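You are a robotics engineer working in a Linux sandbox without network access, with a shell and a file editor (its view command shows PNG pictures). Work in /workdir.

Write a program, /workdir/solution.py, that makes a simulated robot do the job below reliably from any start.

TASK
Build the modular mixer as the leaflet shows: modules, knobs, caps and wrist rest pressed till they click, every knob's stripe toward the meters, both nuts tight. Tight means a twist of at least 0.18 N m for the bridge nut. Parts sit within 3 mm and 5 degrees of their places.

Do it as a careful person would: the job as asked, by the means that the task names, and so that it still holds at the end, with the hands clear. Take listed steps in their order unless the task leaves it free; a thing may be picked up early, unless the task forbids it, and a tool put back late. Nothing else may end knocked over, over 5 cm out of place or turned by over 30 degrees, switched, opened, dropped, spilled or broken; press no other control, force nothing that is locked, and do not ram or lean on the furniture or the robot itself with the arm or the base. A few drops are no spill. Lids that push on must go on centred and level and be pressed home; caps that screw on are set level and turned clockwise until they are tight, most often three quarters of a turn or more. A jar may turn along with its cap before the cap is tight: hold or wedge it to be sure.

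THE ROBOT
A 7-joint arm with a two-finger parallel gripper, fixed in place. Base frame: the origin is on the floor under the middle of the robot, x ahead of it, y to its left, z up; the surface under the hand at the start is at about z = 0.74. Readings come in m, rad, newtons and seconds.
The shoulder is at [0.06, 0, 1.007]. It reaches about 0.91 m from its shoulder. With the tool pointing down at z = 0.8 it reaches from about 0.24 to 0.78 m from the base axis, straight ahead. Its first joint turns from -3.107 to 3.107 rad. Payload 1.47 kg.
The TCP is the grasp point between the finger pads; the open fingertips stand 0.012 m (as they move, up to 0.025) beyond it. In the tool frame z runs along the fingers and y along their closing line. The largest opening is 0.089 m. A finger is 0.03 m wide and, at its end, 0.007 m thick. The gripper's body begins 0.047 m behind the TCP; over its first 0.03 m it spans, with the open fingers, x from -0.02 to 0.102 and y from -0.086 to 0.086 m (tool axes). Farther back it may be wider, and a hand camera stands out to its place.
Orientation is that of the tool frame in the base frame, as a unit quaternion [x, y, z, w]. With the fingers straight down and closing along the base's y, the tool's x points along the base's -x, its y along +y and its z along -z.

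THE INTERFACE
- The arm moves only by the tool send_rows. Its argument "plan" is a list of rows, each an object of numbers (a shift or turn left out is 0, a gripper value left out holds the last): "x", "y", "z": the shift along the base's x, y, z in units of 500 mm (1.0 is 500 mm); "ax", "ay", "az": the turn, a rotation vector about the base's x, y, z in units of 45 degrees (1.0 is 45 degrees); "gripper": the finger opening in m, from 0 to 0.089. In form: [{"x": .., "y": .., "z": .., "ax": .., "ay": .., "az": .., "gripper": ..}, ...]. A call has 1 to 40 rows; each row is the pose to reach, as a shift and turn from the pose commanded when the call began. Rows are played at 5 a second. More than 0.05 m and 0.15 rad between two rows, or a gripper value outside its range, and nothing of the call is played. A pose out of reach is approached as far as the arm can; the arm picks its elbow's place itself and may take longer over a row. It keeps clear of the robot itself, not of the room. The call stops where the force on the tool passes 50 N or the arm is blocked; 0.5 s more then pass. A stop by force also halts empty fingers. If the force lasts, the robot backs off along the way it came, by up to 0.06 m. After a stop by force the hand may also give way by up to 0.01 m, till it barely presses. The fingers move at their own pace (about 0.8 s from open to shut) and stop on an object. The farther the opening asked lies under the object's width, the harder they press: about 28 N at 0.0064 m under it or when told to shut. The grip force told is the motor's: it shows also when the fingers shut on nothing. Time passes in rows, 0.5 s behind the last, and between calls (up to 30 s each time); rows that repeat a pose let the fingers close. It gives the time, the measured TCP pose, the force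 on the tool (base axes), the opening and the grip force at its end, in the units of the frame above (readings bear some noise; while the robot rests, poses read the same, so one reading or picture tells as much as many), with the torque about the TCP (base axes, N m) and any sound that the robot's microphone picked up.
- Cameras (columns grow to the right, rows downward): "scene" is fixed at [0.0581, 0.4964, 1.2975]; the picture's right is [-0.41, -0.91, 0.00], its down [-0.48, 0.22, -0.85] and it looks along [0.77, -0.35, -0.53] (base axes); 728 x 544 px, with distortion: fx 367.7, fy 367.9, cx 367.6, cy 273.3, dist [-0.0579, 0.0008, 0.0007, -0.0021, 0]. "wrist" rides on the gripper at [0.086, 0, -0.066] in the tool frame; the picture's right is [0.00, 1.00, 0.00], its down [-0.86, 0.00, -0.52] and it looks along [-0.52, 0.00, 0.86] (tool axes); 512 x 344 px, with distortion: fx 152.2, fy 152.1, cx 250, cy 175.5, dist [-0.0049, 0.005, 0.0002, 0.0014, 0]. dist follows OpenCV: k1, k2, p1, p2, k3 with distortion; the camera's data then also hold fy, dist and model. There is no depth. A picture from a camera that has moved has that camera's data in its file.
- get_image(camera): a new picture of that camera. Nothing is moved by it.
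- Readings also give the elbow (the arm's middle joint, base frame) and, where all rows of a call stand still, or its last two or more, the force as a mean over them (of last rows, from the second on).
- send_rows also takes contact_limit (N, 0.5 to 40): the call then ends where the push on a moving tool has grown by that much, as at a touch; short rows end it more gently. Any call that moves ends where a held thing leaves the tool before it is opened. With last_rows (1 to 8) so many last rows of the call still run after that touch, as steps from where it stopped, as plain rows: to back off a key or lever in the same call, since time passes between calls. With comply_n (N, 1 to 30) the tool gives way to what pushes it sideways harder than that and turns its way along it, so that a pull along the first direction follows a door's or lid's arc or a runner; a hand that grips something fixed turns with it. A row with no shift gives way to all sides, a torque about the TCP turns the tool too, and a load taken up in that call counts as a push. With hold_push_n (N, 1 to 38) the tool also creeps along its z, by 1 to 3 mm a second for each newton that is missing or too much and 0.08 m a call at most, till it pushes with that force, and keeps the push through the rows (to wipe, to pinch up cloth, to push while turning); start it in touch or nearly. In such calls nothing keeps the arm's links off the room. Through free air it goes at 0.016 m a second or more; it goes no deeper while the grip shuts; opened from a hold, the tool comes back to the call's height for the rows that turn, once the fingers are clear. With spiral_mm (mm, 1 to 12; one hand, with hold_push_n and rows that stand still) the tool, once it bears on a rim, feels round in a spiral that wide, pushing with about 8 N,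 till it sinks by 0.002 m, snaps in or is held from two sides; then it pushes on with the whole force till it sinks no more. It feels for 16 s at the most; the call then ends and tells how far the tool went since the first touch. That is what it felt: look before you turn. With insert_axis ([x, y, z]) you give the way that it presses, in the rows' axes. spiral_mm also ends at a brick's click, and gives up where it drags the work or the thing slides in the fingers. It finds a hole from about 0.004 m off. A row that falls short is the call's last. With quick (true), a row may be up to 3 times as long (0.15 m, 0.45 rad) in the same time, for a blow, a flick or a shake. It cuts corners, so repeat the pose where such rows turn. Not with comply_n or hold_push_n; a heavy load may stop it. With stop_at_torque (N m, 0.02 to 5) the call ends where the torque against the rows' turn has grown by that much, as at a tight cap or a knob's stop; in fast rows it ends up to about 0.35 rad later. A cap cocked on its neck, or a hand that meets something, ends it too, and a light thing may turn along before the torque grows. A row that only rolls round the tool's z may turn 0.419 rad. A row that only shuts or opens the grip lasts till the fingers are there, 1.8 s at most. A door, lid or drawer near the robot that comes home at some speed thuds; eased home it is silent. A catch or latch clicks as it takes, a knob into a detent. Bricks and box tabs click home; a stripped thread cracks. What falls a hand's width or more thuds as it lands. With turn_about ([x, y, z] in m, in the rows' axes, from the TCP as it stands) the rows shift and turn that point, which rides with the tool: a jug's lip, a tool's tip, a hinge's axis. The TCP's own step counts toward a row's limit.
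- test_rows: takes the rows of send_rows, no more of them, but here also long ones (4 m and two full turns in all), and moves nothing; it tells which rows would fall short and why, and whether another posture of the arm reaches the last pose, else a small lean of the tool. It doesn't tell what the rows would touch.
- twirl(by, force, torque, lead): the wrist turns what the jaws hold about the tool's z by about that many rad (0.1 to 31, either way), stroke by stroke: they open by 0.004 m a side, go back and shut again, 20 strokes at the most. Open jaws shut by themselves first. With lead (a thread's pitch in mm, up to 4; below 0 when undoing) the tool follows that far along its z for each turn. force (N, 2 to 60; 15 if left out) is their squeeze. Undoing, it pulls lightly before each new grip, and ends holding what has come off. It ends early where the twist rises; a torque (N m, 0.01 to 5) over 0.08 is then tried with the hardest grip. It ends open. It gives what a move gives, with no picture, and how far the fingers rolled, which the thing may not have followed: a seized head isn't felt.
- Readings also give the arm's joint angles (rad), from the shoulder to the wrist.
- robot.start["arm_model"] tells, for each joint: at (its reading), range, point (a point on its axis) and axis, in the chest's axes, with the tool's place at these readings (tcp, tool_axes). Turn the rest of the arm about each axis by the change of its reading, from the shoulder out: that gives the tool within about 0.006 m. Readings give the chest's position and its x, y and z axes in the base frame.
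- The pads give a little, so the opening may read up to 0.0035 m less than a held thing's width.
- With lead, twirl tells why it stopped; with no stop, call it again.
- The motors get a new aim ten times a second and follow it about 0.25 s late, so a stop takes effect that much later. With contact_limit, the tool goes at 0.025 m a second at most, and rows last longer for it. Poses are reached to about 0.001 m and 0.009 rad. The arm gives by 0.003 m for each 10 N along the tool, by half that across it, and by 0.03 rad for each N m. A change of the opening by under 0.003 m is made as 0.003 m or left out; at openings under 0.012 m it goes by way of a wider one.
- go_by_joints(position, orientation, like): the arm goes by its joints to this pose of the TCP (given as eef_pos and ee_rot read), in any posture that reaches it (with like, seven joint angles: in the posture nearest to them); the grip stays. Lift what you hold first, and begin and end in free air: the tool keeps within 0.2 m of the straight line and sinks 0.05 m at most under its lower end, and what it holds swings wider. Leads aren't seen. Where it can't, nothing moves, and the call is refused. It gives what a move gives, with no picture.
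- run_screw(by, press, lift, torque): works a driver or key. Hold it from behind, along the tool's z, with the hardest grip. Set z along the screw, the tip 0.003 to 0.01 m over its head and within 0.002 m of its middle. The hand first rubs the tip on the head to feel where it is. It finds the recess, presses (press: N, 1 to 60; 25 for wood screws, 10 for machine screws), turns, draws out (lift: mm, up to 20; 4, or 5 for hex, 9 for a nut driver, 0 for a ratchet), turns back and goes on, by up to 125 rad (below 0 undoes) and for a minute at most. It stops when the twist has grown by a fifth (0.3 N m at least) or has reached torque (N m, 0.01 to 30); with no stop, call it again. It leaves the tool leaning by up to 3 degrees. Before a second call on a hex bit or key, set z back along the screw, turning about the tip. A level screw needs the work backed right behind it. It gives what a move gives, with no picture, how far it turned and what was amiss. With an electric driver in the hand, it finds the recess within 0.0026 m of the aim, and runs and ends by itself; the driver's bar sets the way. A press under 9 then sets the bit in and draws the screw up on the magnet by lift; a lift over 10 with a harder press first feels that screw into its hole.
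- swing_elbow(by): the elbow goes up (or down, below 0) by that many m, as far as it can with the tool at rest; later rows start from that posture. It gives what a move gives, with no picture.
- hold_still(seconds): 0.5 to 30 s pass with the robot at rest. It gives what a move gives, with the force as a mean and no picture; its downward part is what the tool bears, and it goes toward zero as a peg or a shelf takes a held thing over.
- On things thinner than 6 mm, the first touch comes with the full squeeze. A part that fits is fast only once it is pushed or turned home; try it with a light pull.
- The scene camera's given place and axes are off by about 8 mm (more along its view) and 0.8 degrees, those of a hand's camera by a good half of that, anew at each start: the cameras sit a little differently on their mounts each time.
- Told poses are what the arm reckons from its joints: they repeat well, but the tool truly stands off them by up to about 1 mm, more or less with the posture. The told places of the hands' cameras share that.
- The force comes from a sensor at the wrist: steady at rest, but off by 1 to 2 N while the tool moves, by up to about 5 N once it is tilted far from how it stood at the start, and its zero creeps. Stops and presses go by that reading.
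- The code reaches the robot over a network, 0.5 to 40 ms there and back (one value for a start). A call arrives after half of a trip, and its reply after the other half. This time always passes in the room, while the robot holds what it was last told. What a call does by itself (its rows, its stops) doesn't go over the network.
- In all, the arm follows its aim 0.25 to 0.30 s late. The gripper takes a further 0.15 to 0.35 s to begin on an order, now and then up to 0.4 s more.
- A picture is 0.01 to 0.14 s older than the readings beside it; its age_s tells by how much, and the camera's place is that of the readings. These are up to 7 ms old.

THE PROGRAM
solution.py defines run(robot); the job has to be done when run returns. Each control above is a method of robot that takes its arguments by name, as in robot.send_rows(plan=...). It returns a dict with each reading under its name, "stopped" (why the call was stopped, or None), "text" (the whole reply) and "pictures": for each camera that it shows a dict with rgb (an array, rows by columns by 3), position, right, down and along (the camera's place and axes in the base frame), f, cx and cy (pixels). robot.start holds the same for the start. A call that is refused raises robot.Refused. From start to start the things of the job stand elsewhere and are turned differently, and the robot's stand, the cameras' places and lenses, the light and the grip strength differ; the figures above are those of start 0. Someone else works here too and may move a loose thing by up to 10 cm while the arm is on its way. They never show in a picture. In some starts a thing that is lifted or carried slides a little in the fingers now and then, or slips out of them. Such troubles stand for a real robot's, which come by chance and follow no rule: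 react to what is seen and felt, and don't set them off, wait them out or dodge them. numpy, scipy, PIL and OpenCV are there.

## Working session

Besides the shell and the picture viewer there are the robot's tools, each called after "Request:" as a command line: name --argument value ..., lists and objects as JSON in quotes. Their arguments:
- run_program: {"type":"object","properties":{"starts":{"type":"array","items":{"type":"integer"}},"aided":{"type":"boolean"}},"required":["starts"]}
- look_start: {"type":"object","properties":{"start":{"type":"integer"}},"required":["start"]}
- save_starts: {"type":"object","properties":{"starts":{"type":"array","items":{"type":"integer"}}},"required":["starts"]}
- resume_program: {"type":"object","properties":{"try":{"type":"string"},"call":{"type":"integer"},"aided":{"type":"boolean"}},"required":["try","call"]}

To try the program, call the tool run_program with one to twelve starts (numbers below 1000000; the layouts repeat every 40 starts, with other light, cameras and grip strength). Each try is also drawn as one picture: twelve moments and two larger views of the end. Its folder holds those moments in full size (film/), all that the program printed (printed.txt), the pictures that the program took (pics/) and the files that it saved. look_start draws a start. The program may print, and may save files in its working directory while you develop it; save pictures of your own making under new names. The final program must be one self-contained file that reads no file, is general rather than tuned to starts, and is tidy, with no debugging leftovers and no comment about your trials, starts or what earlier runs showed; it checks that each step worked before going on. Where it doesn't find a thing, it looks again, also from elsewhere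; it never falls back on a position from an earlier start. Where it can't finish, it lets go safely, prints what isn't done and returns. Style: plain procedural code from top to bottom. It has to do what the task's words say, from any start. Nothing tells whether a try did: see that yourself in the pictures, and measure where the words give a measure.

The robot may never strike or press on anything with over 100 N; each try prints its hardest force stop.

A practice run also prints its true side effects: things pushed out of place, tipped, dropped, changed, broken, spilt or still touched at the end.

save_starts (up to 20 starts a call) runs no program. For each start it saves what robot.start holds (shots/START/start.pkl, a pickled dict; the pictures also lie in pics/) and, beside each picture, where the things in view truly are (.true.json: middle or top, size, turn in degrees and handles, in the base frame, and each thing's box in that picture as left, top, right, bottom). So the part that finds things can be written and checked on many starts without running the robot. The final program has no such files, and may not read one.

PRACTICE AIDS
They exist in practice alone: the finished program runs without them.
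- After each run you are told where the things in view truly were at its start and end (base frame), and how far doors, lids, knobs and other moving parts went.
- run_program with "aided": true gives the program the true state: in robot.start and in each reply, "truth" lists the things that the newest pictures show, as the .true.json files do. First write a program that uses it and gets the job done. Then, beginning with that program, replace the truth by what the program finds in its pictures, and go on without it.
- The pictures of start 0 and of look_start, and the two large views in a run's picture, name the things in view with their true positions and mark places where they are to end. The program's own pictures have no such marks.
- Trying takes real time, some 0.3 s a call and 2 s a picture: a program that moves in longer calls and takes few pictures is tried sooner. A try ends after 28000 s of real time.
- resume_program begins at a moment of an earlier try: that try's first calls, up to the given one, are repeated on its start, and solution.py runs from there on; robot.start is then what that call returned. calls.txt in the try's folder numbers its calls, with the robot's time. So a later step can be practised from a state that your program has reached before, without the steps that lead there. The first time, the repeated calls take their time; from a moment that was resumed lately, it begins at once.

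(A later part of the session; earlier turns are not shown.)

```bash
cd /workdir && cat dev/core_models.py dev/core_fit.py
```

```text
from itertools import islice

import cv2
import numpy as np
from scipy import ndimage
from scipy.spatial.transform import Rotation

TABLE = 0.74
MM = 0.001
UP = np.array([0.0, 0.0, 1.0])
BAYS = {"mic": -66, "guitar": -22, "line": 22, "master": 66}

PLATES = {"mic": (0.1, 0.38, -0.37), "guitar": (1.35, 0.35, -0.15), "line": (0.17, -0.02, -0.2), "master": (0.22, -0.03, -0.87)}
DECK = 0.0447
PATIENCE = 14

state = {}
things = []


# ---------------------------------------------------------------- poses

def pose(position=(0, 0, 0), turn=(0, 0, 0)):
    """A 4 x 4 pose from a position and a rotation vector or matrix."""
    out = np.eye(4)
    turn = np.asarray(turn, float)
    out[:3, :3] = turn if turn.ndim == 2 else cv2.Rodrigues(turn)[0]
    out[:3, 3] = position
    return out


def inverse(a):
    return pose(-a[:3, :3].T @ a[:3, 3], a[:3, :3].T)


def apply(a, points):
    return points @ a[:3, :3].T + a[:3, 3]


def shifted(a, by):
    return pose(a[:3, 3] + by, a[:3, :3])


def turn_between(a, b):
    return Rotation.from_matrix(b[:3, :3] @ a[:3, :3].T).as_rotvec()


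def heading(v):
    return np.arctan2(v[1], v[0])


def wrap(angle):
    return (angle + np.pi) % (2 * np.pi) - np.pi


def flat(x, y, yaw, z=TABLE):
    return pose((x, y, z), (0, 0, yaw))


def local(x, y, z):
    return pose(np.array([x, y, z]) * MM)


# ---------------------------------------------------------------- the parts, in mm

def line(a, b, gap, n1=(0, 0, 0), n2=(0, 0, 0), rounding=0.0):
    """Edge samples: point, direction, the normals of the two faces that meet there, and the edge's radius."""
    a, b = np.array(a, float), np.array(b, float)
    length = np.linalg.norm(b - a)
    n = max(1, int(round(length / gap)))
    return [np.r_[(a + (b - a) * (i + 0.5) / n) * MM, (b - a) / length, n1, n2, rounding * MM] for i in range(n)]


def outline(x0, x1, y0, y1, z, gap):
    c = [(x0, y0, z), (x1, y0, z), (x1, y1, z), (x0, y1, z)]
    return sum((line(c[i - 1], c[i], gap) for i in range(4)), [])


def box_edges(box, gap, rounding=0.0):
    out, eye = [], np.eye(3)
    inner = np.array(box) + rounding * np.array([1, -1, 1, -1, 1, -1])
    for i, j, k in ((0, 1, 2), (1, 2, 0), (2, 0, 1)):
        for sj, sk in ((0, 0), (0, 1), (1, 0), (1, 1)):
            a = eye[j] * inner[2 * j + sj] + eye[k] * inner[2 * k + sk]
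            if box[2 * i + 1] - box[2 * i] > 4:
                out += line(a + eye[i] * (inner[2 * i] + 1), a + eye[i] * (inner[2 * i + 1] - 1),
                            gap, eye[j] * (2 * sj - 1), eye[k] * (2 * sk - 1), rounding)
    return out


def circle(count):
    return [np.array([np.cos(a), np.sin(a), 0]) for a in np.arange(count) * 2 * np.pi / count]


def ring(x, y, z, radius, count, face=0):
    return [np.r_[(np.array([x, y, z]) + radius * r) * MM, np.cross(UP, r), face * UP, abs(face) * r, 0]
            for r in circle(count)]


def mark(points, beside, normal):
    """Samples of a mark: a point on it, a step across it to either side, its face's normal."""
    return [np.r_[np.array(p) * MM, np.array(beside) * MM, normal] for p in points]


def hole(x, y, z, face, beside):
    return sum((mark([(x, y, z)], beside * r, face * UP) for r in circle(12)[:6]), [])


def skin(boxes, gap):
    """Points all over the faces of some boxes."""
    points = []
    for box in np.array(boxes).reshape(-1, 3, 2):
        grid = np.stack(np.meshgrid(*[np.linspace(a, b, int((b - a) / gap) + 2) for a, b in box], indexing="ij"), -1)
        points.append(grid[np.pad(np.zeros(np.array(grid.shape[:3]) - 2, bool), 1, constant_values=True)])
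    return np.vstack(points)


def model(boxes, edges, cones=(), hides=None, marks=(), pinches=()):
    """boxes: the solid; cones: (x, y, z0, r0, z1, r1) whose flanks show as edges;
    pinches: (centre, closing axis, width, how far the fingertips may pass the centre, from most to least; drawback)."""
    boxes = np.array(boxes, float) * MM
    low, high = boxes[:, 0::2].min(0), boxes[:, 1::2].max(0)
    corners = np.array([[b[i], b[2 + j], b[4 + k]] for b in boxes for i in (0, 1) for j in (0, 1) for k in (0, 1)])
    return {"boxes": boxes, "hides": boxes if hides is None else np.array(hides, float) * MM, "corners": corners,
            "skin": skin(boxes, 0.006), "edges": np.array(edges), "cones": np.array(cones, float).reshape(-1, 6) * MM,
            "marks": np.array(marks).reshape(-1, 9), "middle": (low + high) / 2, "half": (high - low) / 2,
            "pinches": [(np.array(c) * MM, np.array(a, float), w * MM, np.array(d) * MM, k)
                        for c, a, w, d, k in pinches]}


def frame_model():
    walls = [(-116.5, -89.5, -123, 123, 0, 41), (89.5, 116.5, -123, 123, 0, 41),
             (-116.5, -105, -123, 123, 0, 45), (105, 116.5, -123, 123, 0, 45),
             (-105, 105, -122, -83, 0, 41), (-105, 105, 79, 122, 0, 41),
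             (-105, 105, -122, -97.5, 0, 45), (-105, 105, 93.5, 122, 0, 45), (-105, 105, -122, 122, 0, 6)]
    walls += [(x - 1, x + 1, -83, 79, 0, 37) for x in (-44, 0, 44)]
    edges = []
    for s in (-1, 1):
        walls += [(s * 88 - 3, s * 88 + 3, 103, 109, 45, 85), (s * 70 - 2.5, s * 70 + 2.5, -109.5, -104.5, 45, 53)]
        edges += line((s * 116.5, -117, 44.1), (s * 116.5, 117, 44.1), 7, UP, (s, 0, 0))
        edges += line((s * 116.5, -117, 0.7), (s * 116.5, 117, 0.7), 10, -UP, (s, 0, 0))
        edges += line((-102, s * 121.6, 0), (102, s * 121.6, 0), 10, -UP, (0, s, 0))
        edges += line((s * 105, -120, 45), (s * 105, -99, 45), 4) + line((s * 105, 95, 45), (s * 105, 120, 45), 4)
        edges += line((-102, s * 121.6, 45), (102, s * 121.6, 45), 6, UP, (0, s, 0))
        edges += line((s * 89.5, -78, 41), (s * 89.5, 75, 41), 7)
        edges += line((-85, s * 81 - 2, 41), (85, s * 81 - 2, 41), 7)
    for x in BAYS.values():
        edges += outline(x - 12, x + 12, 60.5, 65.7, 19, 6)
    return model(walls, edges, [(s * 88, 106.7, 50, 2.7, 82, 2.7) for s in (-1, 1)])


def module_model():
    plate, tab = (-21.4, 21.4, -94.6, 94.6, 34.2, 37), (-11.8, 11.8, -6, 0, 37, 56.5)
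    stem = (-1.5, 1.5, -62, -54, 37, 47)
    cans = [(-19.9, 19.9, -79.3, 50, 0.2, 34), (-19.9, 19.9, 50, 79.3, 12.6, 34)]
    edges = box_edges(plate, 4) + box_edges(tab, 3) + box_edges(stem, 3) + box_edges(cans[0], 6) + box_edges(cans[1], 5)
    edges += outline(-1.8, 1.8, -80, -25, 37, 6) + ring(0, 62, 38, 5.3, 10) + ring(0, 28, 38, 5.3, 10)
    return model([plate, tab, stem, *cans] + [(-2.5, 2.5, y - 2.5, y + 2.5, 37, 49) for y in (28, 62)], edges,
                 [(0, y, 40, 2.5, 48, 2.5) for y in (28, 62)],
                 pinches=[((0, -3, 55), (0, 1, 0), 8, (15, 12, 9, 7, 5, 3), 0), ((0, -3, 50), (1, 0, 0), 24, (10, 7, 4), 0.4),
                          ((0, -30, 18.6), (0, 0, 1), 37, (4, 0, -4), 1)]
                 + [((0, y, 30), (1, 0, 0), 43, (6, 3), 1.5) for y in (-60, -30, 45, 70)])


def bar_pinches(width, height, depths):
    return [((x, 0, height / 2), axis, size, depths, abs(x) / 40)
            for x in (0, -35, 35, -70, 70) for axis, size in (((0, 1, 0), width), ((0, 0, 1), height))]


def bridge_model():
    body = (-103.7, 103.7, -17.8, 17.8, 0, 30)
    edges, dials = box_edges(body, 5), []
    for s in (-1, 1):
        edges += outline(s * 32.3 - 30.2, s * 32.3 + 30.2, -15.3, 10.8, 30, 5) + ring(s * 87.5, 3.5, 30, 3.7, 10)
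        edges += ring(s * 87.5, 3.5, 0, 3.7, 10)
        dials += mark([(0, y, 30) for y in (-11, -5, 1, 7)], (s * 9, 0, 0), UP)
        dials += mark([(0, -17.8, z) for z in (7, 12, 18, 23)], (s * 9, 0, 0), (0, -1, 0))
    return model([body], edges, marks=dials, pinches=bar_pinches(36, 30, (3, 0, -3, -6)))


def rest_model():
    body = (-103, 103, -15, 15, 0, 16.5)
    return model([body], box_edges(body, 3.5, 3.5), hides=[(-102, 102, -14, 14, 1, 15.5)],
                 marks=hole(-70, 0, 0, -1, 6) + hole(70, 0, 0, -1, 6),
                 pinches=bar_pinches(30, 16.5, (4.5, 2, -1, -4)))


def round_boxes(radius, z0, z1):
    return [(-a * radius, a * radius, -b * radius, b * radius, z0, z1) for a, b in ((1, 0.35), (0.76, 0.76), (0.35, 1))]


def knob_model():
    return model(round_boxes(9.3, 0, 18), ring(0, 0, 17.8, 8.1, 24) + ring(0, 0, 0, 9.5, 20, -1),
                 [(0, 0, 1, 9.5, 16, 8.7)], round_boxes(7.8, 0, 18), hole(0, 0, 0, -1, 6.5),
                 [((0, 0, 9), r, 18.7, (5, 2, 0, -2, -4), 0) for r in circle(16)[:8]])


def cap_model():
    body = (-8, 8, -12, 12, 0, 16)
    return model([body], box_edges(body, 2, 1.5) + outline(-6, 6, -1, 1, 16, 2), hides=[(-7.5, 7.5, -11.5, 11.5, 0, 16)],
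                 marks=mark([(x, 0, 16) for x in (-5, -3, -1, 1, 3, 5)], (0, 4, 0), UP)
                 + mark([(0, y, 0) for y in (-2.5, -1.5, -0.5, 0.5, 1.5, 2.5)], (4.5, 0, 0), -UP),
                 pinches=[((0, 0, 8), axis, width, (4, 2, 0, -2, -4), 0) for axis, width in zip(np.eye(3), (16, 24, 16))])


def nut_model():
    edges = ring(0, 0, 16, 12.2, 28) + ring(0, 0, 16, 3, 12) + ring(0, 0, 5, 12.4, 28, -1) + ring(0, 0, 0, 3, 12)
    return model(round_boxes(12.8, 5, 16) + round_boxes(7, 0, 5), edges, [(0, 0, 6, 12.5, 15, 12.5)],
                 round_boxes(11.5, 5, 16) + round_boxes(6.5, 0, 5), hole(0, 0, 16, 1, 8),
                 [((0, 0, 10.5), r, 26, (5, 2, 0, -2), 0) for r in circle(16)[:8]])


MODELS = {"frame": frame_model(), "module": module_model(), "bridge": bridge_model(), "rest": rest_model(),
          "knob": knob_model(), "cap": cap_model(), "nut": nut_model()}
SIDES = [(0, 0, -1), (0, 0, 1), (0, 1, 0), (0, -1, 0), (1, 0, 0), (-1, 0, 0)]
RESTS_ON = {"module": [SIDES[0], (0.999, 0, -0.044), (-0.999, 0, -0.044)], "bridge": SIDES[:4], "rest": SIDES[:4],
            "knob": SIDES[:3], "cap": SIDES[:3] + SIDES[4:5], "nut": SIDES[:3]}
SMALL = ("knob", "cap", "nut")
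SEATS = ([("module", name, local(x, -3, 7.7)) for name, x in BAYS.items()]
         + [("knob", colour, local(x, y, 46.2)) for colour, y in (("red", 59), ("blue", 25)) for x in BAYS.values()]
         + [("cap", "white", local(x, -61, 45)) for x in BAYS.values()]
         + [("bridge", None, local(0, 103.2, 45)), ("rest", None, local(0, -107, 45))]
         + [("nut", "gold", local(x, 106.7, 75)) for x in (-87.5, 87.5)])

# For each kind: the height over its seat at which it is clear of it, the height under which it has found its way in,
# and the pushes to try till it clicks.
FITTING = {"module": (0.04, 0.026, (16, 25, 33)), "knob": (0.015, 0.005, (14, 20, 26)), "cap": (0.014, 0.005, (12, 18, 24)),
           "bridge": (0.044, 0.003, ()), "rest": (0.012, 0.006, (16, 24, 32)), "nut": (0.014, 0.0085, ())}


def known():
    return [t for t in things if t["pose"] is not None]


def missing(kind=None):
    return [t for t in things if t["pose"] is None and t["tries"] < PATIENCE and kind in (None, t["kind"])]


def held():
    return next((t for t in things if "grip" in t), None)


def base():
    """The frame with the modules that are in it."""
    return things[:1] + [t for t in things if "seat" in t and t["kind"] == "module"]


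def put(thing, place):
    """Note a thing's pose; what is mounted on the frame goes with it."""
    thing["pose"] = place
    for part in things if thing["kind"] == "frame" else ():
        if "seat" in part:
            part["pose"] = None if place is None else place @ part["seat"]


def middle(thing):
    return apply(thing["pose"], MODELS[thing["kind"]]["middle"])


def resting(kind, down, x, y, yaw, floor=TABLE):
    """The pose of a part with that side down and its middle over x, y; yaw is the heading of its longest level axis."""
    shape = MODELS[kind]
    up = -np.array(down) / np.linalg.norm(down)
    long = np.eye(3)[np.argmax(shape["half"] * (np.abs(up) < 0.5))]
    across = np.cross(up, long) / np.linalg.norm(np.cross(up, long))
    place = flat(0, 0, yaw) @ pose(turn=np.array([np.cross(across, up), across, up]))
    centre = apply(place, shape["middle"])
    return shifted(place, (x - centre[0], y - centre[1], floor - apply(place, shape["corners"])[:, 2].min()))


def fingertip(width):
    """How far the fingertips stand beyond the TCP at this opening."""
    return float(np.interp(width, [0, 0.02, 0.04, 0.06, 0.075, 0.089], [24.5, 25, 24.1, 20.9, 17.2, 12.3])) * MM


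def hand_boxes(width):
    """The fingers and the gripper's body as boxes in the tool frame."""
    tip, w = fingertip(width), width / 2
    boxes = [(-0.04, 0.04, -0.056, 0.056, -0.16, -0.047)]
    for a, b, z0, z1 in ((0, 0.007, -0.018, 0), (0, 0.012, -0.043, -0.018), (0, 0.022, -0.055, -0.043),
                         (0, 0.047, -0.09, -0.055)):
        boxes += [(-0.015, 0.015, w + a, w + b, tip + z0, tip + z1), (-0.015, 0.015, -w - b, -w - a, tip + z0, tip + z1)]
    return np.array(boxes)


# ---------------------------------------------------------------- pictures

CAMERA_MOUNT = pose((0.0865, 0, -0.066), np.array([[0, -0.8558, -0.5173], [1, 0, 0], [0, -0.5173, 0.8558]]))


def make_shot(picture, width=None):
    """A picture with its camera; a hand camera's picture comes with the finger opening."""
    u, _, v = np.linalg.svd(np.column_stack([picture["right"], picture["down"], picture["along"]]))
    told = pose(picture["position"], u @ v)
    shot = {"rgb": np.float32(picture["rgb"]), "told": told, "width": width, "dist": np.array(picture["dist"], float),
            "k": np.array([[picture["f"], 0, picture["cx"]], [0, picture["fy"], picture["cy"]], [0, 0, 1]], float)}
    if width is not None:
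        shot["tool"] = told @ inverse(CAMERA_MOUNT)
    return shot


def camera(shot):
    return shot["told"] @ state["mount"] if "tool" in shot else shot["told"]


def project(shot, points):
    """Pixels of points in the base frame; points out of the camera's sight land far off the picture."""
    p = apply(inverse(camera(shot)), points)
    z = np.maximum(p[..., 2], 1e-3)
    x, y = p[..., 0] / z, p[..., 1] / z
    r = np.minimum(x * x + y * y, 5.0 if "tool" in shot else 2.5)
    k1, k2, p1, p2, k3 = shot["dist"]
    s = 1 + r * (k1 + r * (k2 + r * k3))
    u = np.stack([x * s + 2 * p1 * x * y + p2 * (r + 2 * x * x), y * s + 2 * p2 * x * y + p1 * (r + 2 * y * y)], -1)
    return np.where(p[..., 2:] > 0.01, u * shot["k"][[0, 1], [0, 1]] + shot["k"][:2, 2], -1e4)


def in_picture(shot, pixels, margin=3):
    size = np.array(shot["rgb"].shape[1::-1])
    return np.all((pixels > margin) & (pixels < size - 1 - margin), -1)


def sample(image, pixels):
    grid = np.float32(np.clip(pixels, -1e4, 1e4)).reshape(len(pixels), -1, 2)
    out = cv2.remap(image, grid[..., 0], grid[..., 1], cv2.INTER_CUBIC, borderMode=cv2.BORDER_REPLICATE)
    return out.reshape(pixels.shape[:-1] + image.shape[2:])


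def crossing(boxes, start, way, grow):
    """Where the lines start + t * way enter and leave each box."""
    way = np.where(np.abs(way) < 1e-9, 1e-9, way)
    t0 = (boxes[:, None, 0::2] - grow - start) / way
    t1 = (boxes[:, None, 1::2] + grow - start) / way
    return np.minimum(t0, t1).max(2), np.maximum(t0, t1).min(2)


def behind(boxes, place, eye, points, grow):
    """Which points the boxes hide from the eye."""
    back = inverse(place)
    start = apply(back, eye)
    way = apply(back, points) - start
    hidden = np.ones(len(points), bool)
    for some in (np.column_stack([boxes[:, 0::2].min(0), boxes[:, 1::2].max(0)]).reshape(1, 6), boxes):
        enter, leave = crossing(some, start, way[hidden], grow)
        hidden[hidden] = np.any((enter < leave) & (enter < 1) & (leave > 0), 0)
    return hidden


def place_in(thing, shot):
    """Where a thing stood when the picture was taken."""
    return shot["tool"] @ thing["grip"] if "grip" in thing and "tool" in shot else thing["pose"]


def visible(shot, points, own=None, without=None):
    """Which points the picture shows, as far as the hand and the known parts go."""
    eye = camera(shot)[:3, 3]
    seen = in_picture(shot, project(shot, points))
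    if "tool" in shot:
        seen &= ~behind(hand_boxes(shot["width"]), shot["tool"], eye, points, 0.0 if own and "grip" in own else 0.0015)
    centre = points.mean(0)
    spread, sight = np.linalg.norm(points - centre, axis=1).max(), (centre - eye) / np.linalg.norm(centre - eye)
    for thing in [t for t in known() if t is not own and t is not without] + ([own] if own else []):
        shape, place = MODELS[thing["kind"]], place_in(thing, shot)
        way = apply(place, shape["middle"]) - eye
        if way @ way - (way @ sight) ** 2 < (spread + np.linalg.norm(shape["half"])) ** 2:
            seen[seen] = ~behind(shape["hides"], place, eye, points[seen], -0.0007)
    return seen


# ---------------------------------------------------------------- fitting a part to its edges

def edge_points(thing, shot):
    """The model's edge samples that this picture shows: points and directions in the base frame."""
    shape, place = MODELS[thing["kind"]], place_in(thing, shot)
    eye = apply(inverse(place), camera(shot)[:3, 3])
    e = shape["edges"]
    sight = eye - e[:, :3]
    rim = np.cross(e[:, 3:6], sight)
    rim *= (np.sign(np.sum(rim * (e[:, 6:9] + e[:, 9:12]), 1)) * e[:, 12] / (np.linalg.norm(rim, axis=1) + 1e-9))[:, None]
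    e = np.hstack([e[:, :3] + rim, e[:, 3:6]])[np.sum(sight * e[:, 6:9], 1) * np.sum(sight * e[:, 9:12], 1) <= 0]
    for x, y, z0, r0, z1, r1 in shape["cones"]:
        away = np.hypot(eye[0] - x, eye[1] - y)
        lean = (r0 + (r1 - r0) * (eye[2] - z0) / (z1 - z0)) / max(away, 1e-6)
        if abs(lean) < 0.6:
            for a in heading(eye - (x, y, 0)) + np.arccos(lean) * np.array([-1, 1]):
                p, q = np.array([[x + r * np.cos(a), y + r * np.sin(a), z] for z, r in ((z0, r0), (z1, r1))])
                e = np.vstack([e, np.array(line(p / MM, q / MM, 3))[:, :6]])
    points, ways = apply(place, e[:, :3]), e[:, 3:] @ place[:3, :3].T
    seen = visible(shot, points, thing)
    return points[seen], ways[seen]


def edge_profiles(thing, shot, pixels_out):
    """For each visible sample: edge strength across it, and its pixel shift for a shift of the point."""
    points, ways = map(np.vstack, zip(*[edge_points(t, shot) for t in (base() if thing["kind"] == "frame" else [thing])]))
    at = project(shot, points)
    slope = np.stack([project(shot, points + 1e-4 * axis) - at for axis in np.eye(3)], -1) / 1e-4
    along = np.einsum("nij,nj->ni", slope, ways)
    length = np.linalg.norm(along, axis=1)
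    keep = length > 0.2 * np.linalg.norm(slope, axis=(1, 2))
    points, at, slope, along = points[keep], at[keep], slope[keep], along[keep] / length[keep, None]
    if not len(points):
        return points, np.zeros((0, 3)), np.zeros((0, 8 * pixels_out + 1))
    across = along[:, ::-1] * (-1, 1)
    offsets = np.arange(-4 * pixels_out - 3, 4 * pixels_out + 4) / 4
    spread = (-0.7, 0, 0.7) if MODELS[thing["kind"]]["half"].max() < 0.02 else (-2, -1, 0, 1, 2)
    values = np.mean([sample(shot["rgb"], (at + s * along)[:, None] + offsets[:, None] * across[:, None])
                      for s in spread], 0)
    level = ndimage.uniform_filter1d(values.mean(2), 33, axis=1, mode="nearest")[:, 3:-3] + 25
    strength = np.linalg.norm(values[:, 6:] - values[:, :-6], axis=2) / level
    return points, np.einsum("ni,nij->nj", across, slope), strength


def edge_shifts(strength, radius):
    """Offset in pixels of the best edge near each sample, and how much it counts."""
    middle = strength.shape[1] // 2
    offsets = (np.arange(strength.shape[1]) - middle) / 4
    peak = np.zeros(strength.shape, bool)
    peak[:, 1:-1] = (strength[:, 1:-1] >= strength[:, :-2]) & (strength[:, 1:-1] > strength[:, 2:])
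    worth = strength ** 2 / (strength ** 2 + 0.15 ** 2)
    merit = peak * np.sqrt(strength) * worth * np.exp(-0.5 * (offsets / radius) ** 2)
    best = np.clip(merit.argmax(1), 1, len(offsets) - 2)
    rows = np.arange(len(best))
    a, b, c = strength[rows, best - 1], strength[rows, best], strength[rows, best + 1]
    fine = np.clip(0.5 * (a - c) / np.minimum(a - 2 * b + c, -1e-9), -0.5, 0.5)
    return offsets[best] + fine / 4, worth[rows, best] * peak[rows, best]


def pose_slopes(points, gain, centre, axes):
    return np.hstack([gain @ axes, np.cross(points - centre, gain) @ axes])


def pivot(thing, shot):
    """The point and the axes that a thing's corrections refer to: the base's, or the tool's if it is held."""
    place = place_in(thing, shot)
    if "grip" in thing:
        return apply(shot["tool"], np.array([0, 0, 0.018])), shot["tool"][:3, :3]
    return apply(place, MODELS[thing["kind"]]["middle"]), np.eye(3)


def correct(thing, shot, step):
    centre, axes = pivot(thing, shot)
    change = pose(centre + axes @ step[:3], axes @ step[3:]) @ pose(-centre)
    moved = change @ place_in(thing, shot)
    if "grip" in thing:
        thing["grip"] = inverse(shot["tool"]) @ moved
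    put(thing, moved)


def search(thing, shots, spans):
    """Move a thing to where its edges match best; spans maps an axis (0 to 5) to how far to look."""
    size = MODELS[thing["kind"]]["half"].max()
    slopes, tables, out = [], [], 1
    for shot in shots:
        distance = np.linalg.norm(camera(shot)[:3, 3] - place_in(thing, shot)[:3, 3])
        reach = sum((v if i < 3 else v * size) ** 2 for i, v in spans.items()) ** 0.5
        out = max(out, int(min(40, 1.5 * reach * shot["k"][0, 0] / distance + 3)))
    for shot in shots:
        points, gain, strength = edge_profiles(thing, shot, out)
        slopes.append(pose_slopes(points, gain, *pivot(thing, shot))[:, list(spans)])
        tables.append(strength / (strength + 0.25))
    slopes, table = np.vstack(slopes), np.vstack(tables)
    if len(table) < 8:
        return
    pick = np.linspace(0, len(table) - 1, min(len(table), 400)).astype(int)
    slopes, table = slopes[pick], ndimage.uniform_filter1d(table[pick], 3, axis=1)
    counts = [int(np.clip(v * np.percentile(np.abs(s), 85) / 0.9, 1, 14)) for v, s in zip(spans.values(), slopes.T)]
    grid = np.stack(np.meshgrid(*[np.linspace(-v, v, 2 * n + 1) for v, n in zip(spans.values(), counts)]), -1)
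    grid = grid.reshape(-1, len(spans))
    scores = np.concatenate([
        table[np.arange(len(table)), np.clip(np.rint(4 * (part @ slopes.T + out)).astype(int), 0, 8 * out)].mean(1)
        for part in np.array_split(grid, len(grid) // 2000 + 1)])
    step = np.zeros(6)
    step[list(spans)] = grid[np.argmax(scores * (1 - 0.03 * np.sum((grid / list(spans.values())) ** 2, 1)))]
    correct(thing, shots[0], step)


def refine(thing, shots, freedom, mount=False):
    """Least squares on a thing's edges, for the camera's mount too if asked; returns the share of edges that match."""
    widths = np.maximum(np.r_[freedom, [0.004 * mount] * 3, [0.008 * mount] * 3], 1e-7)
    total = np.zeros(12)
    for radius in (1.5, 1.0, 0.7, 0.6):
        normal, pull, found, count = np.diag(widths ** -2.0), -total / widths ** 2, 0.0, 0
        for shot in shots:
            points, gain, strength = edge_profiles(thing, shot, 3)
            offsets, worth = edge_shifts(strength, radius)
            slopes = np.hstack([pose_slopes(points, gain, *pivot(thing, shot)),
                                -pose_slopes(points, gain, camera(shot)[:3, 3], camera(shot)[:3, :3])])
            weight = worth / (1 + (offsets / radius) ** 2) ** 2 / 0.5 ** 2
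            normal += slopes.T @ (slopes * weight[:, None])
            pull += slopes.T @ (weight * offsets)
            found += np.sum(worth * np.exp(-0.5 * (offsets / 0.7) ** 2))
            count += len(points)
        step = np.linalg.solve(normal, pull)
        total += step
        correct(thing, shots[0], step[:6])
        if mount:
            state["mount"] = state["mount"] @ pose(step[6:9], step[9:])
    return found / max(count, 0.25 * len(MODELS[thing["kind"]]["edges"]))


ON_TABLE = (0.005, 0.005, 0, 0, 0, 0.1)


def fit_lying(thing, shots, span, turn):
    """Fit a thing that rests on a level surface."""
    search(thing, shots, {0: span, 1: span, 5: turn} if turn else {0: span, 1: span})
    return refine(thing, shots, ON_TABLE)
```

```bash
cd /workdir && cat dev/core_cal.py dev/core_find.py dev/core_parts.py
```

```text
def calibrate(frame, shots):
    """Find how the camera sits on the hand from pictures of the frame, taken with the hand turned all ways."""
    for span, depth in ((0.016, 0.026), (0.006, 0.008), (0.003, 0.003)):
        start, rows, shifts, turns = frame["pose"], [], [], []
        for shot in shots:
            search(frame, [shot], {0: span, 1: span, 2: depth, 5: 2 * span})
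            rows.append(np.hstack([np.eye(3)[:, :2], -camera(shot)[:3, :3]]))
            shifts.append(frame["pose"][:3, 3] - start[:3, 3])
            turns.append(turn_between(start, frame["pose"]))
            frame["pose"] = start
        step = np.linalg.lstsq(np.vstack(rows), np.concatenate(shifts), rcond=None)[0]
        frame["pose"] = shifted(start, np.r_[step[:2], 0]) @ pose(turn=np.median(turns, 0))
        state["mount"] = state["mount"] @ pose(step[2:])
    refine(frame, shots, ON_TABLE, mount=True)
    return refine(frame, shots, ON_TABLE, mount=True)


# ---------------------------------------------------------------- views from above

CELL = 0.002
CORNER = np.array([-0.2, -1.0])
GRID = (650, 1000)


def cell_of(points):
    index = np.clip(np.rint((points[..., :2] - CORNER) / CELL).astype(int), 0, np.array(GRID) - 1)
    return index[..., 0], index[..., 1]


def cells_at(height, window=np.s_[:, :]):
    x, y = np.meshgrid(*[CORNER[i] + CELL * np.arange(GRID[i])[window[i]] for i in (0, 1)], indexing="ij")
    return np.stack([x, y, np.full(x.shape, TABLE + height)], -1)


def blur(image, sigma):
    return cv2.GaussianBlur(np.float32(image), (0, 0), sigma)


def oddness(tint, shade=0.3):
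    """How far a tint is from the table's own; over 1 means that something else is there."""
    level = tint.mean(-1)
    return np.sqrt(np.sum((tint - level[..., None]) ** 2, -1) / 0.085 ** 2 + (level / shade) ** 2)


def table_colour(shots):
    points = cells_at(0)[::8, ::8].reshape(-1, 3)
    points = points[np.abs(np.hypot(*points[:, :2].T) - 0.55) < 0.2]
    colours = np.vstack([sample(s["rgb"], project(s, points[visible(s, points)])) for s in shots])
    colours = np.log(np.maximum(colours, 0) + 8)[::len(colours) // 1500 + 1]
    return colours[np.argmax(np.sum(oddness(colours[:, None] - colours, 0.5) < 0.7, 1) * np.exp(colours.mean(1)))]


def tint_of(shot):
    """The picture as the logarithm of its colours over the table's colour in the same light."""
    if "tint" not in shot:
        colour = np.log(blur(shot["rgb"], 0.6) + 8)
        small = cv2.resize(colour, None, fx=0.25, fy=0.25, interpolation=cv2.INTER_AREA)
        patches = ndimage.label(cv2.morphologyEx(small, cv2.MORPH_GRADIENT, np.ones((3, 3))).max(2) < 0.13)[0]
        field = state["table"]
        seeds = np.bincount(patches.ravel(), (oddness(small - field, 0.33) < 1).ravel())
        smooth = (patches > 0) & (seeds > 0.1 * np.bincount(patches.ravel()) + 2)[patches]
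        for shade in (0.5, 0.4, 0.3, 0.3, 0.3, 0.3):
            bare = ((oddness(small - field, shade) < 1) & smooth)[..., None]
            sums = np.concatenate([small * bare, bare], 2)
            sums = blur(sums, 2.5) + 0.05 * blur(sums, 10) + 1e-4 * np.r_[state["table"], 1]
            field = sums[..., :3] / sums[..., 3:]
        shot["tint"] = np.float32(colour - cv2.resize(field, colour.shape[1::-1]))
    return shot["tint"]


def unexplained(shot, parts):
    """Which pixels show neither the hand nor one of these parts."""
    rows, columns = shot["rgb"].shape[:2]
    pixels = np.stack(np.meshgrid(np.arange(0.5, columns, 2), np.arange(0.5, rows, 2)), -1)
    rays = cv2.undistortPoints(pixels.reshape(-1, 1, 2), shot["k"], shot["dist"])[:, 0]
    eye, far = camera(shot)[:3, 3], apply(camera(shot), np.c_[rays, np.ones(len(rays))])
    hidden = behind(hand_boxes(shot["width"]), shot["tool"], eye, far, 0.003)
    for thing in parts:
        hidden |= behind(MODELS[thing["kind"]]["boxes"], place_in(thing, shot), eye, far, 0.002)
    return cv2.resize(np.float32(~hidden).reshape(pixels.shape[:2]), (columns, rows))


def around(point, radius):
    low, high = cell_of(point[:2] - radius), cell_of(point[:2] + radius)
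    return np.s_[low[0]:high[0] + 1, low[1]:high[1] + 1]


def top_view(shots, height):
    """The tint from straight above at this height, without the known parts; where it is seen; its least oddness.
    A view above the frame's deck keeps the frame and its modules in."""
    parts = [t for t in known() if height < 0.05 or all(t is not b for b in base())]
    total, least = np.zeros(GRID + (4,), np.float32), np.full(GRID, np.inf, np.float32)
    for shot in shots:
        eye = camera(shot)[:3, 3]
        window = around(eye, 1.9 * (eye[2] - TABLE))
        cells = cells_at(height, window)
        pixels = project(shot, cells)
        steep = (eye[2] - TABLE - height) / np.linalg.norm(cells - eye, axis=2)
        seen = in_picture(shot, pixels) & (sample(unexplained(shot, parts), pixels) > 0.9) & (steep > 0.45)
        tint = sample(tint_of(shot), pixels)
        total[window] += np.dstack([tint, np.ones(seen.shape)]) * (seen * steep ** 12)[..., None]
        least[window] = np.minimum(least[window], np.where(seen, oddness(tint), np.inf))
    return total[..., :3] / np.maximum(total[..., 3:], 1e-12), total[..., 3] > 0, least


def disc(radius):
    return cv2.getStructuringElement(cv2.MORPH_ELLIPSE, (2 * int(round(radius / CELL)) + 1,) * 2)


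def opened(mask, radius):
    return cv2.morphologyEx(np.uint8(mask), cv2.MORPH_OPEN, disc(radius)) > 0


def grown(mask, radius):
    return cv2.dilate(np.uint8(mask), disc(radius)) > 0


def map_table(shots):
    """The table's outline, and where tall things that aren't parts stand on it."""
    tint, seen, least = top_view(shots, 0)
    bare = opened(seen & (oddness(tint) < 1), 0.008)
    patches = ndimage.label(grown(bare, 0.03))[0]
    bare &= patches == np.bincount(patches[bare]).argmax()
    hull = cv2.convexHull(np.argwhere(bare)[:, ::-1].astype(np.int32))
    state["top"] = cv2.fillConvexPoly(np.zeros(GRID, np.uint8), hull, 1) > 0
    coloured = (oddness(tint, np.inf) > 2) & (tint.max(2) > -0.8) & (np.linalg.norm(cells_at(0)[..., :2], axis=2) > 0.6)
    tall = opened(seen & (least > 1) & (state["top"] | coloured), 0.03)
    state["tall"] = np.float32(grown(tall, 0.012)) * 0.3
    white = np.all(np.abs(shades(blur(tint, 3)) - (0.35, 0, 0)) < (0.3, 0.15, 0.9), 2)
    paper = ndimage.label(opened(tall & white, 0.02))[0]
    if paper.any():
        leaflet = paper == np.bincount(paper[paper > 0]).argmax()
        rim = cv2.approxPolyDP(cv2.convexHull(np.argwhere(leaflet).astype(np.int32)), 2, True)[:, 0] * CELL + CORNER
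        sides = np.roll(rim, -1, 0) - rim
        foot = np.argmin(np.linalg.norm(rim + sides / 2, axis=1) + (np.linalg.norm(sides, axis=1) < 0.2))
        back = sides[foot, ::-1] * (-1, 1) / np.linalg.norm(sides[foot])
        slope = np.maximum(1.9 * ((cells_at(0)[..., :2] - rim[foot]) @ back * np.sign(back @ rim[foot]) + 0.016), 0.02)
        state["tall"] = np.float32(np.where(grown(leaflet, 0.05), np.minimum(state["tall"], slope), state["tall"]))


def shades(tint):
    """A tint as redness, greenness and brightness."""
    return tint @ np.array([[1, -0.5, 1 / 3], [0, 1, 1 / 3], [-1, -0.5, 1 / 3]], np.float32)


# ---------------------------------------------------------------- finding the parts

def peaks(score, least, apart, count):
    """The highest cells of a map, each as its index and its place."""
    score, found = score.copy(), []
    while len(found) < count and score.max() > least:
        index = np.unravel_index(score.argmax(), GRID)
        found.append((index, CORNER + CELL * np.array(index)))
        score[around(found[-1][1], apart)] = least
    return found


def nearest(shots, point, count):
    shots = [s for s in shots if in_picture(s, project(s, point), 12)
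             and not behind(hand_boxes(s["width"]), s["tool"], camera(s)[:3, 3], point[None], 0.003)[0]]
    return sorted(shots, key=lambda s: np.linalg.norm(camera(s)[:3, 3] - point))[:count]


def outlines(shots, height, length, width, count):
    """The places and headings at which a level rectangle (in mm) at this height matches the edges best."""
    tint, seen, _ = top_view(shots, height * MM)
    window = ndimage.find_objects(np.uint8(seen & grown(state["top"], 0.04)))[0]
    tint, seen = tint[window], seen[window]
    gx, gy = (g * ~grown(~seen, 0.002)[..., None] for g in np.gradient(tint, axis=(0, 1)))
    c, s = (blur(g.sum(2), 0.9)[::2, ::2] for g in (gx * gx - gy * gy, 2 * gx * gy))
    odd = blur(np.minimum(oddness(tint), 1) * seen, 1)[::2, ::2]
    u, v = np.mgrid[-45:46, -45:46] * 2 * CELL / MM
    angles, scores = np.radians(np.arange(0, 180, 2.5)), []
    for angle in angles:
        along, across = np.abs(u * np.cos(angle) + v * np.sin(angle)), np.abs(v * np.cos(angle) - u * np.sin(angle))
        slope = c * np.cos(2 * angle) + s * np.sin(2 * angle)
        ends, sides = (1 - 0.035 / (np.sqrt(np.maximum(k * slope, 0)) + 0.035) for k in (1, -1))
        layers = [(sides, 1.0, np.maximum(1 - np.abs(across - width / 2) / 4, 0) * (along < length / 2)),
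                  (ends, 0.5, np.maximum(1 - np.abs(along - length / 2) / 5, 0) * (across < width / 2)),
                  (odd, 0.6, (along < length / 2) & (across < width / 2))]
        scores.append(sum(cv2.filter2D(np.float32(image), -1, np.float32(weight * band / band.sum()))
                          for image, weight, band in layers))
    score, angle = np.zeros(GRID), np.zeros(GRID)
    score[window][::2, ::2], angle[window][::2, ::2] = np.max(scores, 0), angles[np.argmax(scores, 0)]
    return [(*place, angle[index]) for index, place in peaks(score * ~grown(~state["top"], 0.016), 0.9, 0.014, count)]


def mark_score(thing, shots):
    """Above zero if the pictures show the part's dark marks where its pose puts them, below zero if they don't."""
    marks, scores = MODELS[thing["kind"]]["marks"], [0.0]
    for shot in shots if len(marks) else ():
        place = place_in(thing, shot)
        points, beside = apply(place, marks[:, :3]), marks[:, 3:6] @ place[:3, :3].T
        sight = camera(shot)[:3, 3] - points
        facing = np.sum(sight * (marks[:, 6:] @ place[:3, :3].T), 1) / np.linalg.norm(sight, axis=1)
        seen = (facing > 0.25) & visible(shot, points, thing)
        on, left, right = (sample(tint_of(shot), project(shot, points + s * beside)).mean(1) for s in (0, 1, -1))
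        scores += list(np.clip((np.minimum(left, right) - on) / 0.12 - 1, -1, 1)[seen])
    return np.sum(scores) / (len(scores) + 3)


def colour_at(thing, points, shots):
    """The usual tint at these points of a part, as redness, greenness and brightness."""
    tints = [np.zeros((0, 3))]
    for shot in shots:
        at = apply(place_in(thing, shot), points)
        tints.append(sample(tint_of(shot), project(shot, at))[visible(shot, at, thing)])
    tints = np.vstack(tints)
    return shades(np.median(tints, 0)) if len(tints) > 2 else None


def stripe(knob, shots):
    """The turn about a knob's axis that brings the model's stripe onto the one in the pictures; how plainly it shows."""
    radial = np.roll(circle(120), -30, 0)
    total, count = np.zeros(120), np.zeros(120)
    for shot in shots:
        place = place_in(knob, shot)
        eye = apply(inverse(place), camera(shot)[:3, 3])
        for radius, height in ((3.5, 18), (5, 18), (6.5, 18), (8.8, 14), (9, 11), (9.2, 8), (9.3, 5)):
            points = (radial * radius + UP * height) * MM
            facing = np.sum((eye - points) * (UP if height == 18 else radial), 1) / np.linalg.norm(eye - points, axis=1)
            seen = (facing > 0.25) & visible(shot, apply(place, points), knob)
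            light = np.log(np.maximum(sample(shot["rgb"], project(shot, apply(place, points))).min(1), 0) + 40)
            side = int(round(57 / radius))
            seen &= np.roll(seen, side) & np.roll(seen, -side)
            total += seen * (light - (np.roll(light, side) + np.roll(light, -side)) / 2)
            count += seen
    total = ndimage.gaussian_filter1d(total / np.sqrt(count + 1), 1.5, mode="wrap")
    best = int(total.argmax())
    near = np.arange(-4, 5)
    weight = np.maximum(total[(best + near) % 120] - 0.7 * total[best], 1e-9)
    return wrap((best + near @ weight / weight.sum()) * np.pi / 60), total[best] / np.sqrt(count[best] + 1)


def upright(thing):
    return thing["pose"][2, 2] > 0.8


def fitted(kind, place, shots, span, turn):
    """A part of this kind fitted near this pose, with a merit that says how well the pictures bear it out."""
    trial = {"kind": kind, "pose": place, "merit": 0.0}
    shots = nearest(shots, middle(trial), 3)
    if shots:
        round_about_up = kind in ("knob", "nut") and abs(place[2, 2]) > 0.8
        trial["merit"] = fit_lying(trial, shots, span, 0 if round_about_up else turn) + 0.15 * mark_score(trial, shots)
        if kind == "knob":
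            angle, plain = stripe(trial, shots)
            trial["merit"] += 0.15 * np.clip(plain / 0.15 - 1, -1, 1) * (plain != 0)
            if upright(trial):
                trial["pose"] = trial["pose"] @ pose(turn=UP * angle)
    return trial


def merit(trial):
    return trial["merit"]


def best_face(kind, x, y, floor, shots, faces):
    """The best fit of a small part near this place, resting on any of these sides."""
    trials = []
    for down in faces:
        count = 8 if not down[2] else 4 if kind == "cap" else 1
        for yaw in np.arange(count) * np.pi / 4:
            trials.append(fitted(kind, resting(kind, down, x, y, yaw, floor), shots, 0.005, 0.4))
            trials[-1]["merit"] += 0.06 * upright(trials[-1])
    return max(trials, key=merit)


def colour_masks(tint):
    redness, greenness, brightness = np.moveaxis(shades(tint), -1, 0)
    return {"red": (redness > 0.6) & (greenness < -0.18 * redness), "gold": (redness > 0.6) & (greenness > 0.03 * redness),
            "blue": redness < -0.2, "white": (np.abs(redness - 0.35) < 0.17) & (np.abs(greenness) < 0.08) & (brightness > -0.25)}


def spots(shots, height):
    """For each colour, where a spot of it the size of a knob shows at this height."""
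    tint, seen, _ = top_view(shots, height)
    allowed, found = state["top"] & (state["tall"] < 0.025), {}
    inside, outside = np.float32(disc(0.008)), np.float32(disc(0.026) - np.pad(disc(0.018), 4))
    for colour, mask in colour_masks(tint).items():
        mask = np.float32(mask & seen)
        score = cv2.filter2D(mask, -1, inside / inside.sum()) - 1.5 * cv2.filter2D(mask, -1, outside / outside.sum())
        found[colour] = [place for _, place in peaks(blur(score, 1.5) * allowed, 0.15, 0.017, 8)]
    return found


def heights(without=None):
    """How high things stand over each cell of the table, with a little to spare all round."""
    out = np.zeros(GRID, np.float32)
    for thing in known():
        if thing is not without and "grip" not in thing:
            shape, back = MODELS[thing["kind"]], inverse(thing["pose"])
            window = around(middle(thing), np.linalg.norm(shape["half"]) + 0.004)
            cells = cells_at(0.3, window)
            enter, leave = crossing(shape["boxes"], apply(back, cells.reshape(-1, 3)), -back[:3, 2], 0.0002)
            out[window] = np.maximum(out[window], np.where(enter < leave, 0.3 - enter, 0).max(0).reshape(cells.shape[:2]))
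    return cv2.dilate(out, np.ones((3, 3)))


def rise(points, relief):
    """How far the points would have to rise to be above the relief."""
    return relief[cell_of(points)] + TABLE - points[:, 2]


def adopt(trials, least):
    """Take the best fits for the missing parts, where no other part is; returns whether any was taken."""
    taken = False
    for trial in sorted(trials, key=merit, reverse=True):
        wanted = [t for t in missing(trial["kind"]) if trial.get("colour") in (None, t["colour"])]
        if wanted and trial["merit"] > least:
            if np.mean(rise(apply(trial["pose"], MODELS[trial["kind"]]["skin"]), heights()) > 0.004) < 0.2:
                wanted[0]["pose"], taken = trial["pose"], True
    return taken


def colour_fits(trial, shots):
    """Whether a long part has the colour of its kind: the wrist rest is brown, the bridge dark at its ends."""
    skin = MODELS[trial["kind"]]["skin"]
    colour = colour_at(trial, skin[np.abs(skin[:, 0]) > 0.07], nearest(shots, middle(trial), 3))
    if trial["kind"] == "module" or colour is None:
        return True
    return 0.42 < colour[0] < 1.1 and colour[1] < 0.1 if trial["kind"] == "rest" else colour[0] < 0.42 and colour[2] < -0.4


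def find_long(shots):
    patterns = (("module", (37, 189, 43), slice(0, 1), 10), ("module", (41, 158, 36), slice(1, 3), 12),
                ("bridge", (31, 207, 35), slice(4), 4), ("rest", (15, 206, 29), slice(4), 4))
    for least in (0.55, 0.46, 0.46):
        trials = [max((fitted(kind, resting(kind, down, x, y, yaw + end), shots, 0.013, 0.04)
                       for down in RESTS_ON[kind][faces] for end in (0, np.pi)), key=merit)
                  for kind, outline_size, faces, count in patterns if missing(kind)
                  for x, y, yaw in outlines(shots, *outline_size, count)]
        if not adopt([t for t in trials if t["merit"] > least and colour_fits(t, shots)], least) and least < 0.5:
            return


def find_small(shots, floor, all_faces):
    wanted = {t["colour"]: t["kind"] for t in missing() if t["kind"] in SMALL}
    found, trials = spots(shots, floor + 0.013) if wanted else {}, []
    deck = heights()
    for colour, kind in wanted.items():
        for place in found[colour]:
            if (deck[cell_of(place)] > 0.03) == (floor > 0):
                faces = RESTS_ON[kind] if all_faces else SIDES[:1]
                trials.append(dict(best_face(kind, *place, TABLE + floor, shots, faces), colour=colour))
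    adopt(trials, 0.55 if all_faces else 0.48)


def find(shots):
    """Look for all missing parts in these pictures."""
    find_long(shots)
    for floor, all_faces in ((0, False), (0, True), (DECK, True)):
        find_small(shots, floor, all_faces)


def strange_places(shots):
    """Where the table shows something that no known part explains, the largest first."""
    tint, seen, least = top_view(shots, 0.005)
    odd = opened(seen & (least > 1.2) & ~grown(~state["top"], 0.01) & (state["tall"] == 0) & (heights() == 0), 0.006)
    return [np.r_[place, TABLE] for _, place in peaks(blur(odd, 12), 0.03, 0.07, 6)]


def gone(thing, shot):
    """Whether the picture shows bare table where a loose part should be."""
    shape = MODELS[thing["kind"]]
    steps = np.linspace(-0.8, 0.8, 13)[:, None] * np.eye(3)[shape["half"].argmax()] * shape["half"]
    points = apply(thing["pose"], shape["middle"] + steps * (0.4 if thing["kind"] in SMALL else 1))
    points[:, 2] += 0.5 * np.min(shape["half"])
    eye = camera(shot)[:3, 3]
    seen = visible(shot, points, None, thing) & (eye[2] - points[:, 2] > 0.6 * np.linalg.norm(eye - points, axis=1))
    bare = oddness(sample(tint_of(shot), project(shot, points))) < 0.55
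    return np.sum(bare & seen) > (11 if thing["kind"] in SMALL else 1)


def module_name(module, shots, names):
    """Which of these names the colour of an upright module's plate stands for."""
    plate = np.array([(x, y, 37) for x in (-15, 15) for y in (-88, -20, 10, 20, 45, 55, 75, 85)]) * MM
    colour = colour_at(module, plate, shots)
    return None if colour is None else min(names, key=lambda name: np.linalg.norm((colour - PLATES[name]) * (1, 2, 1)))
```

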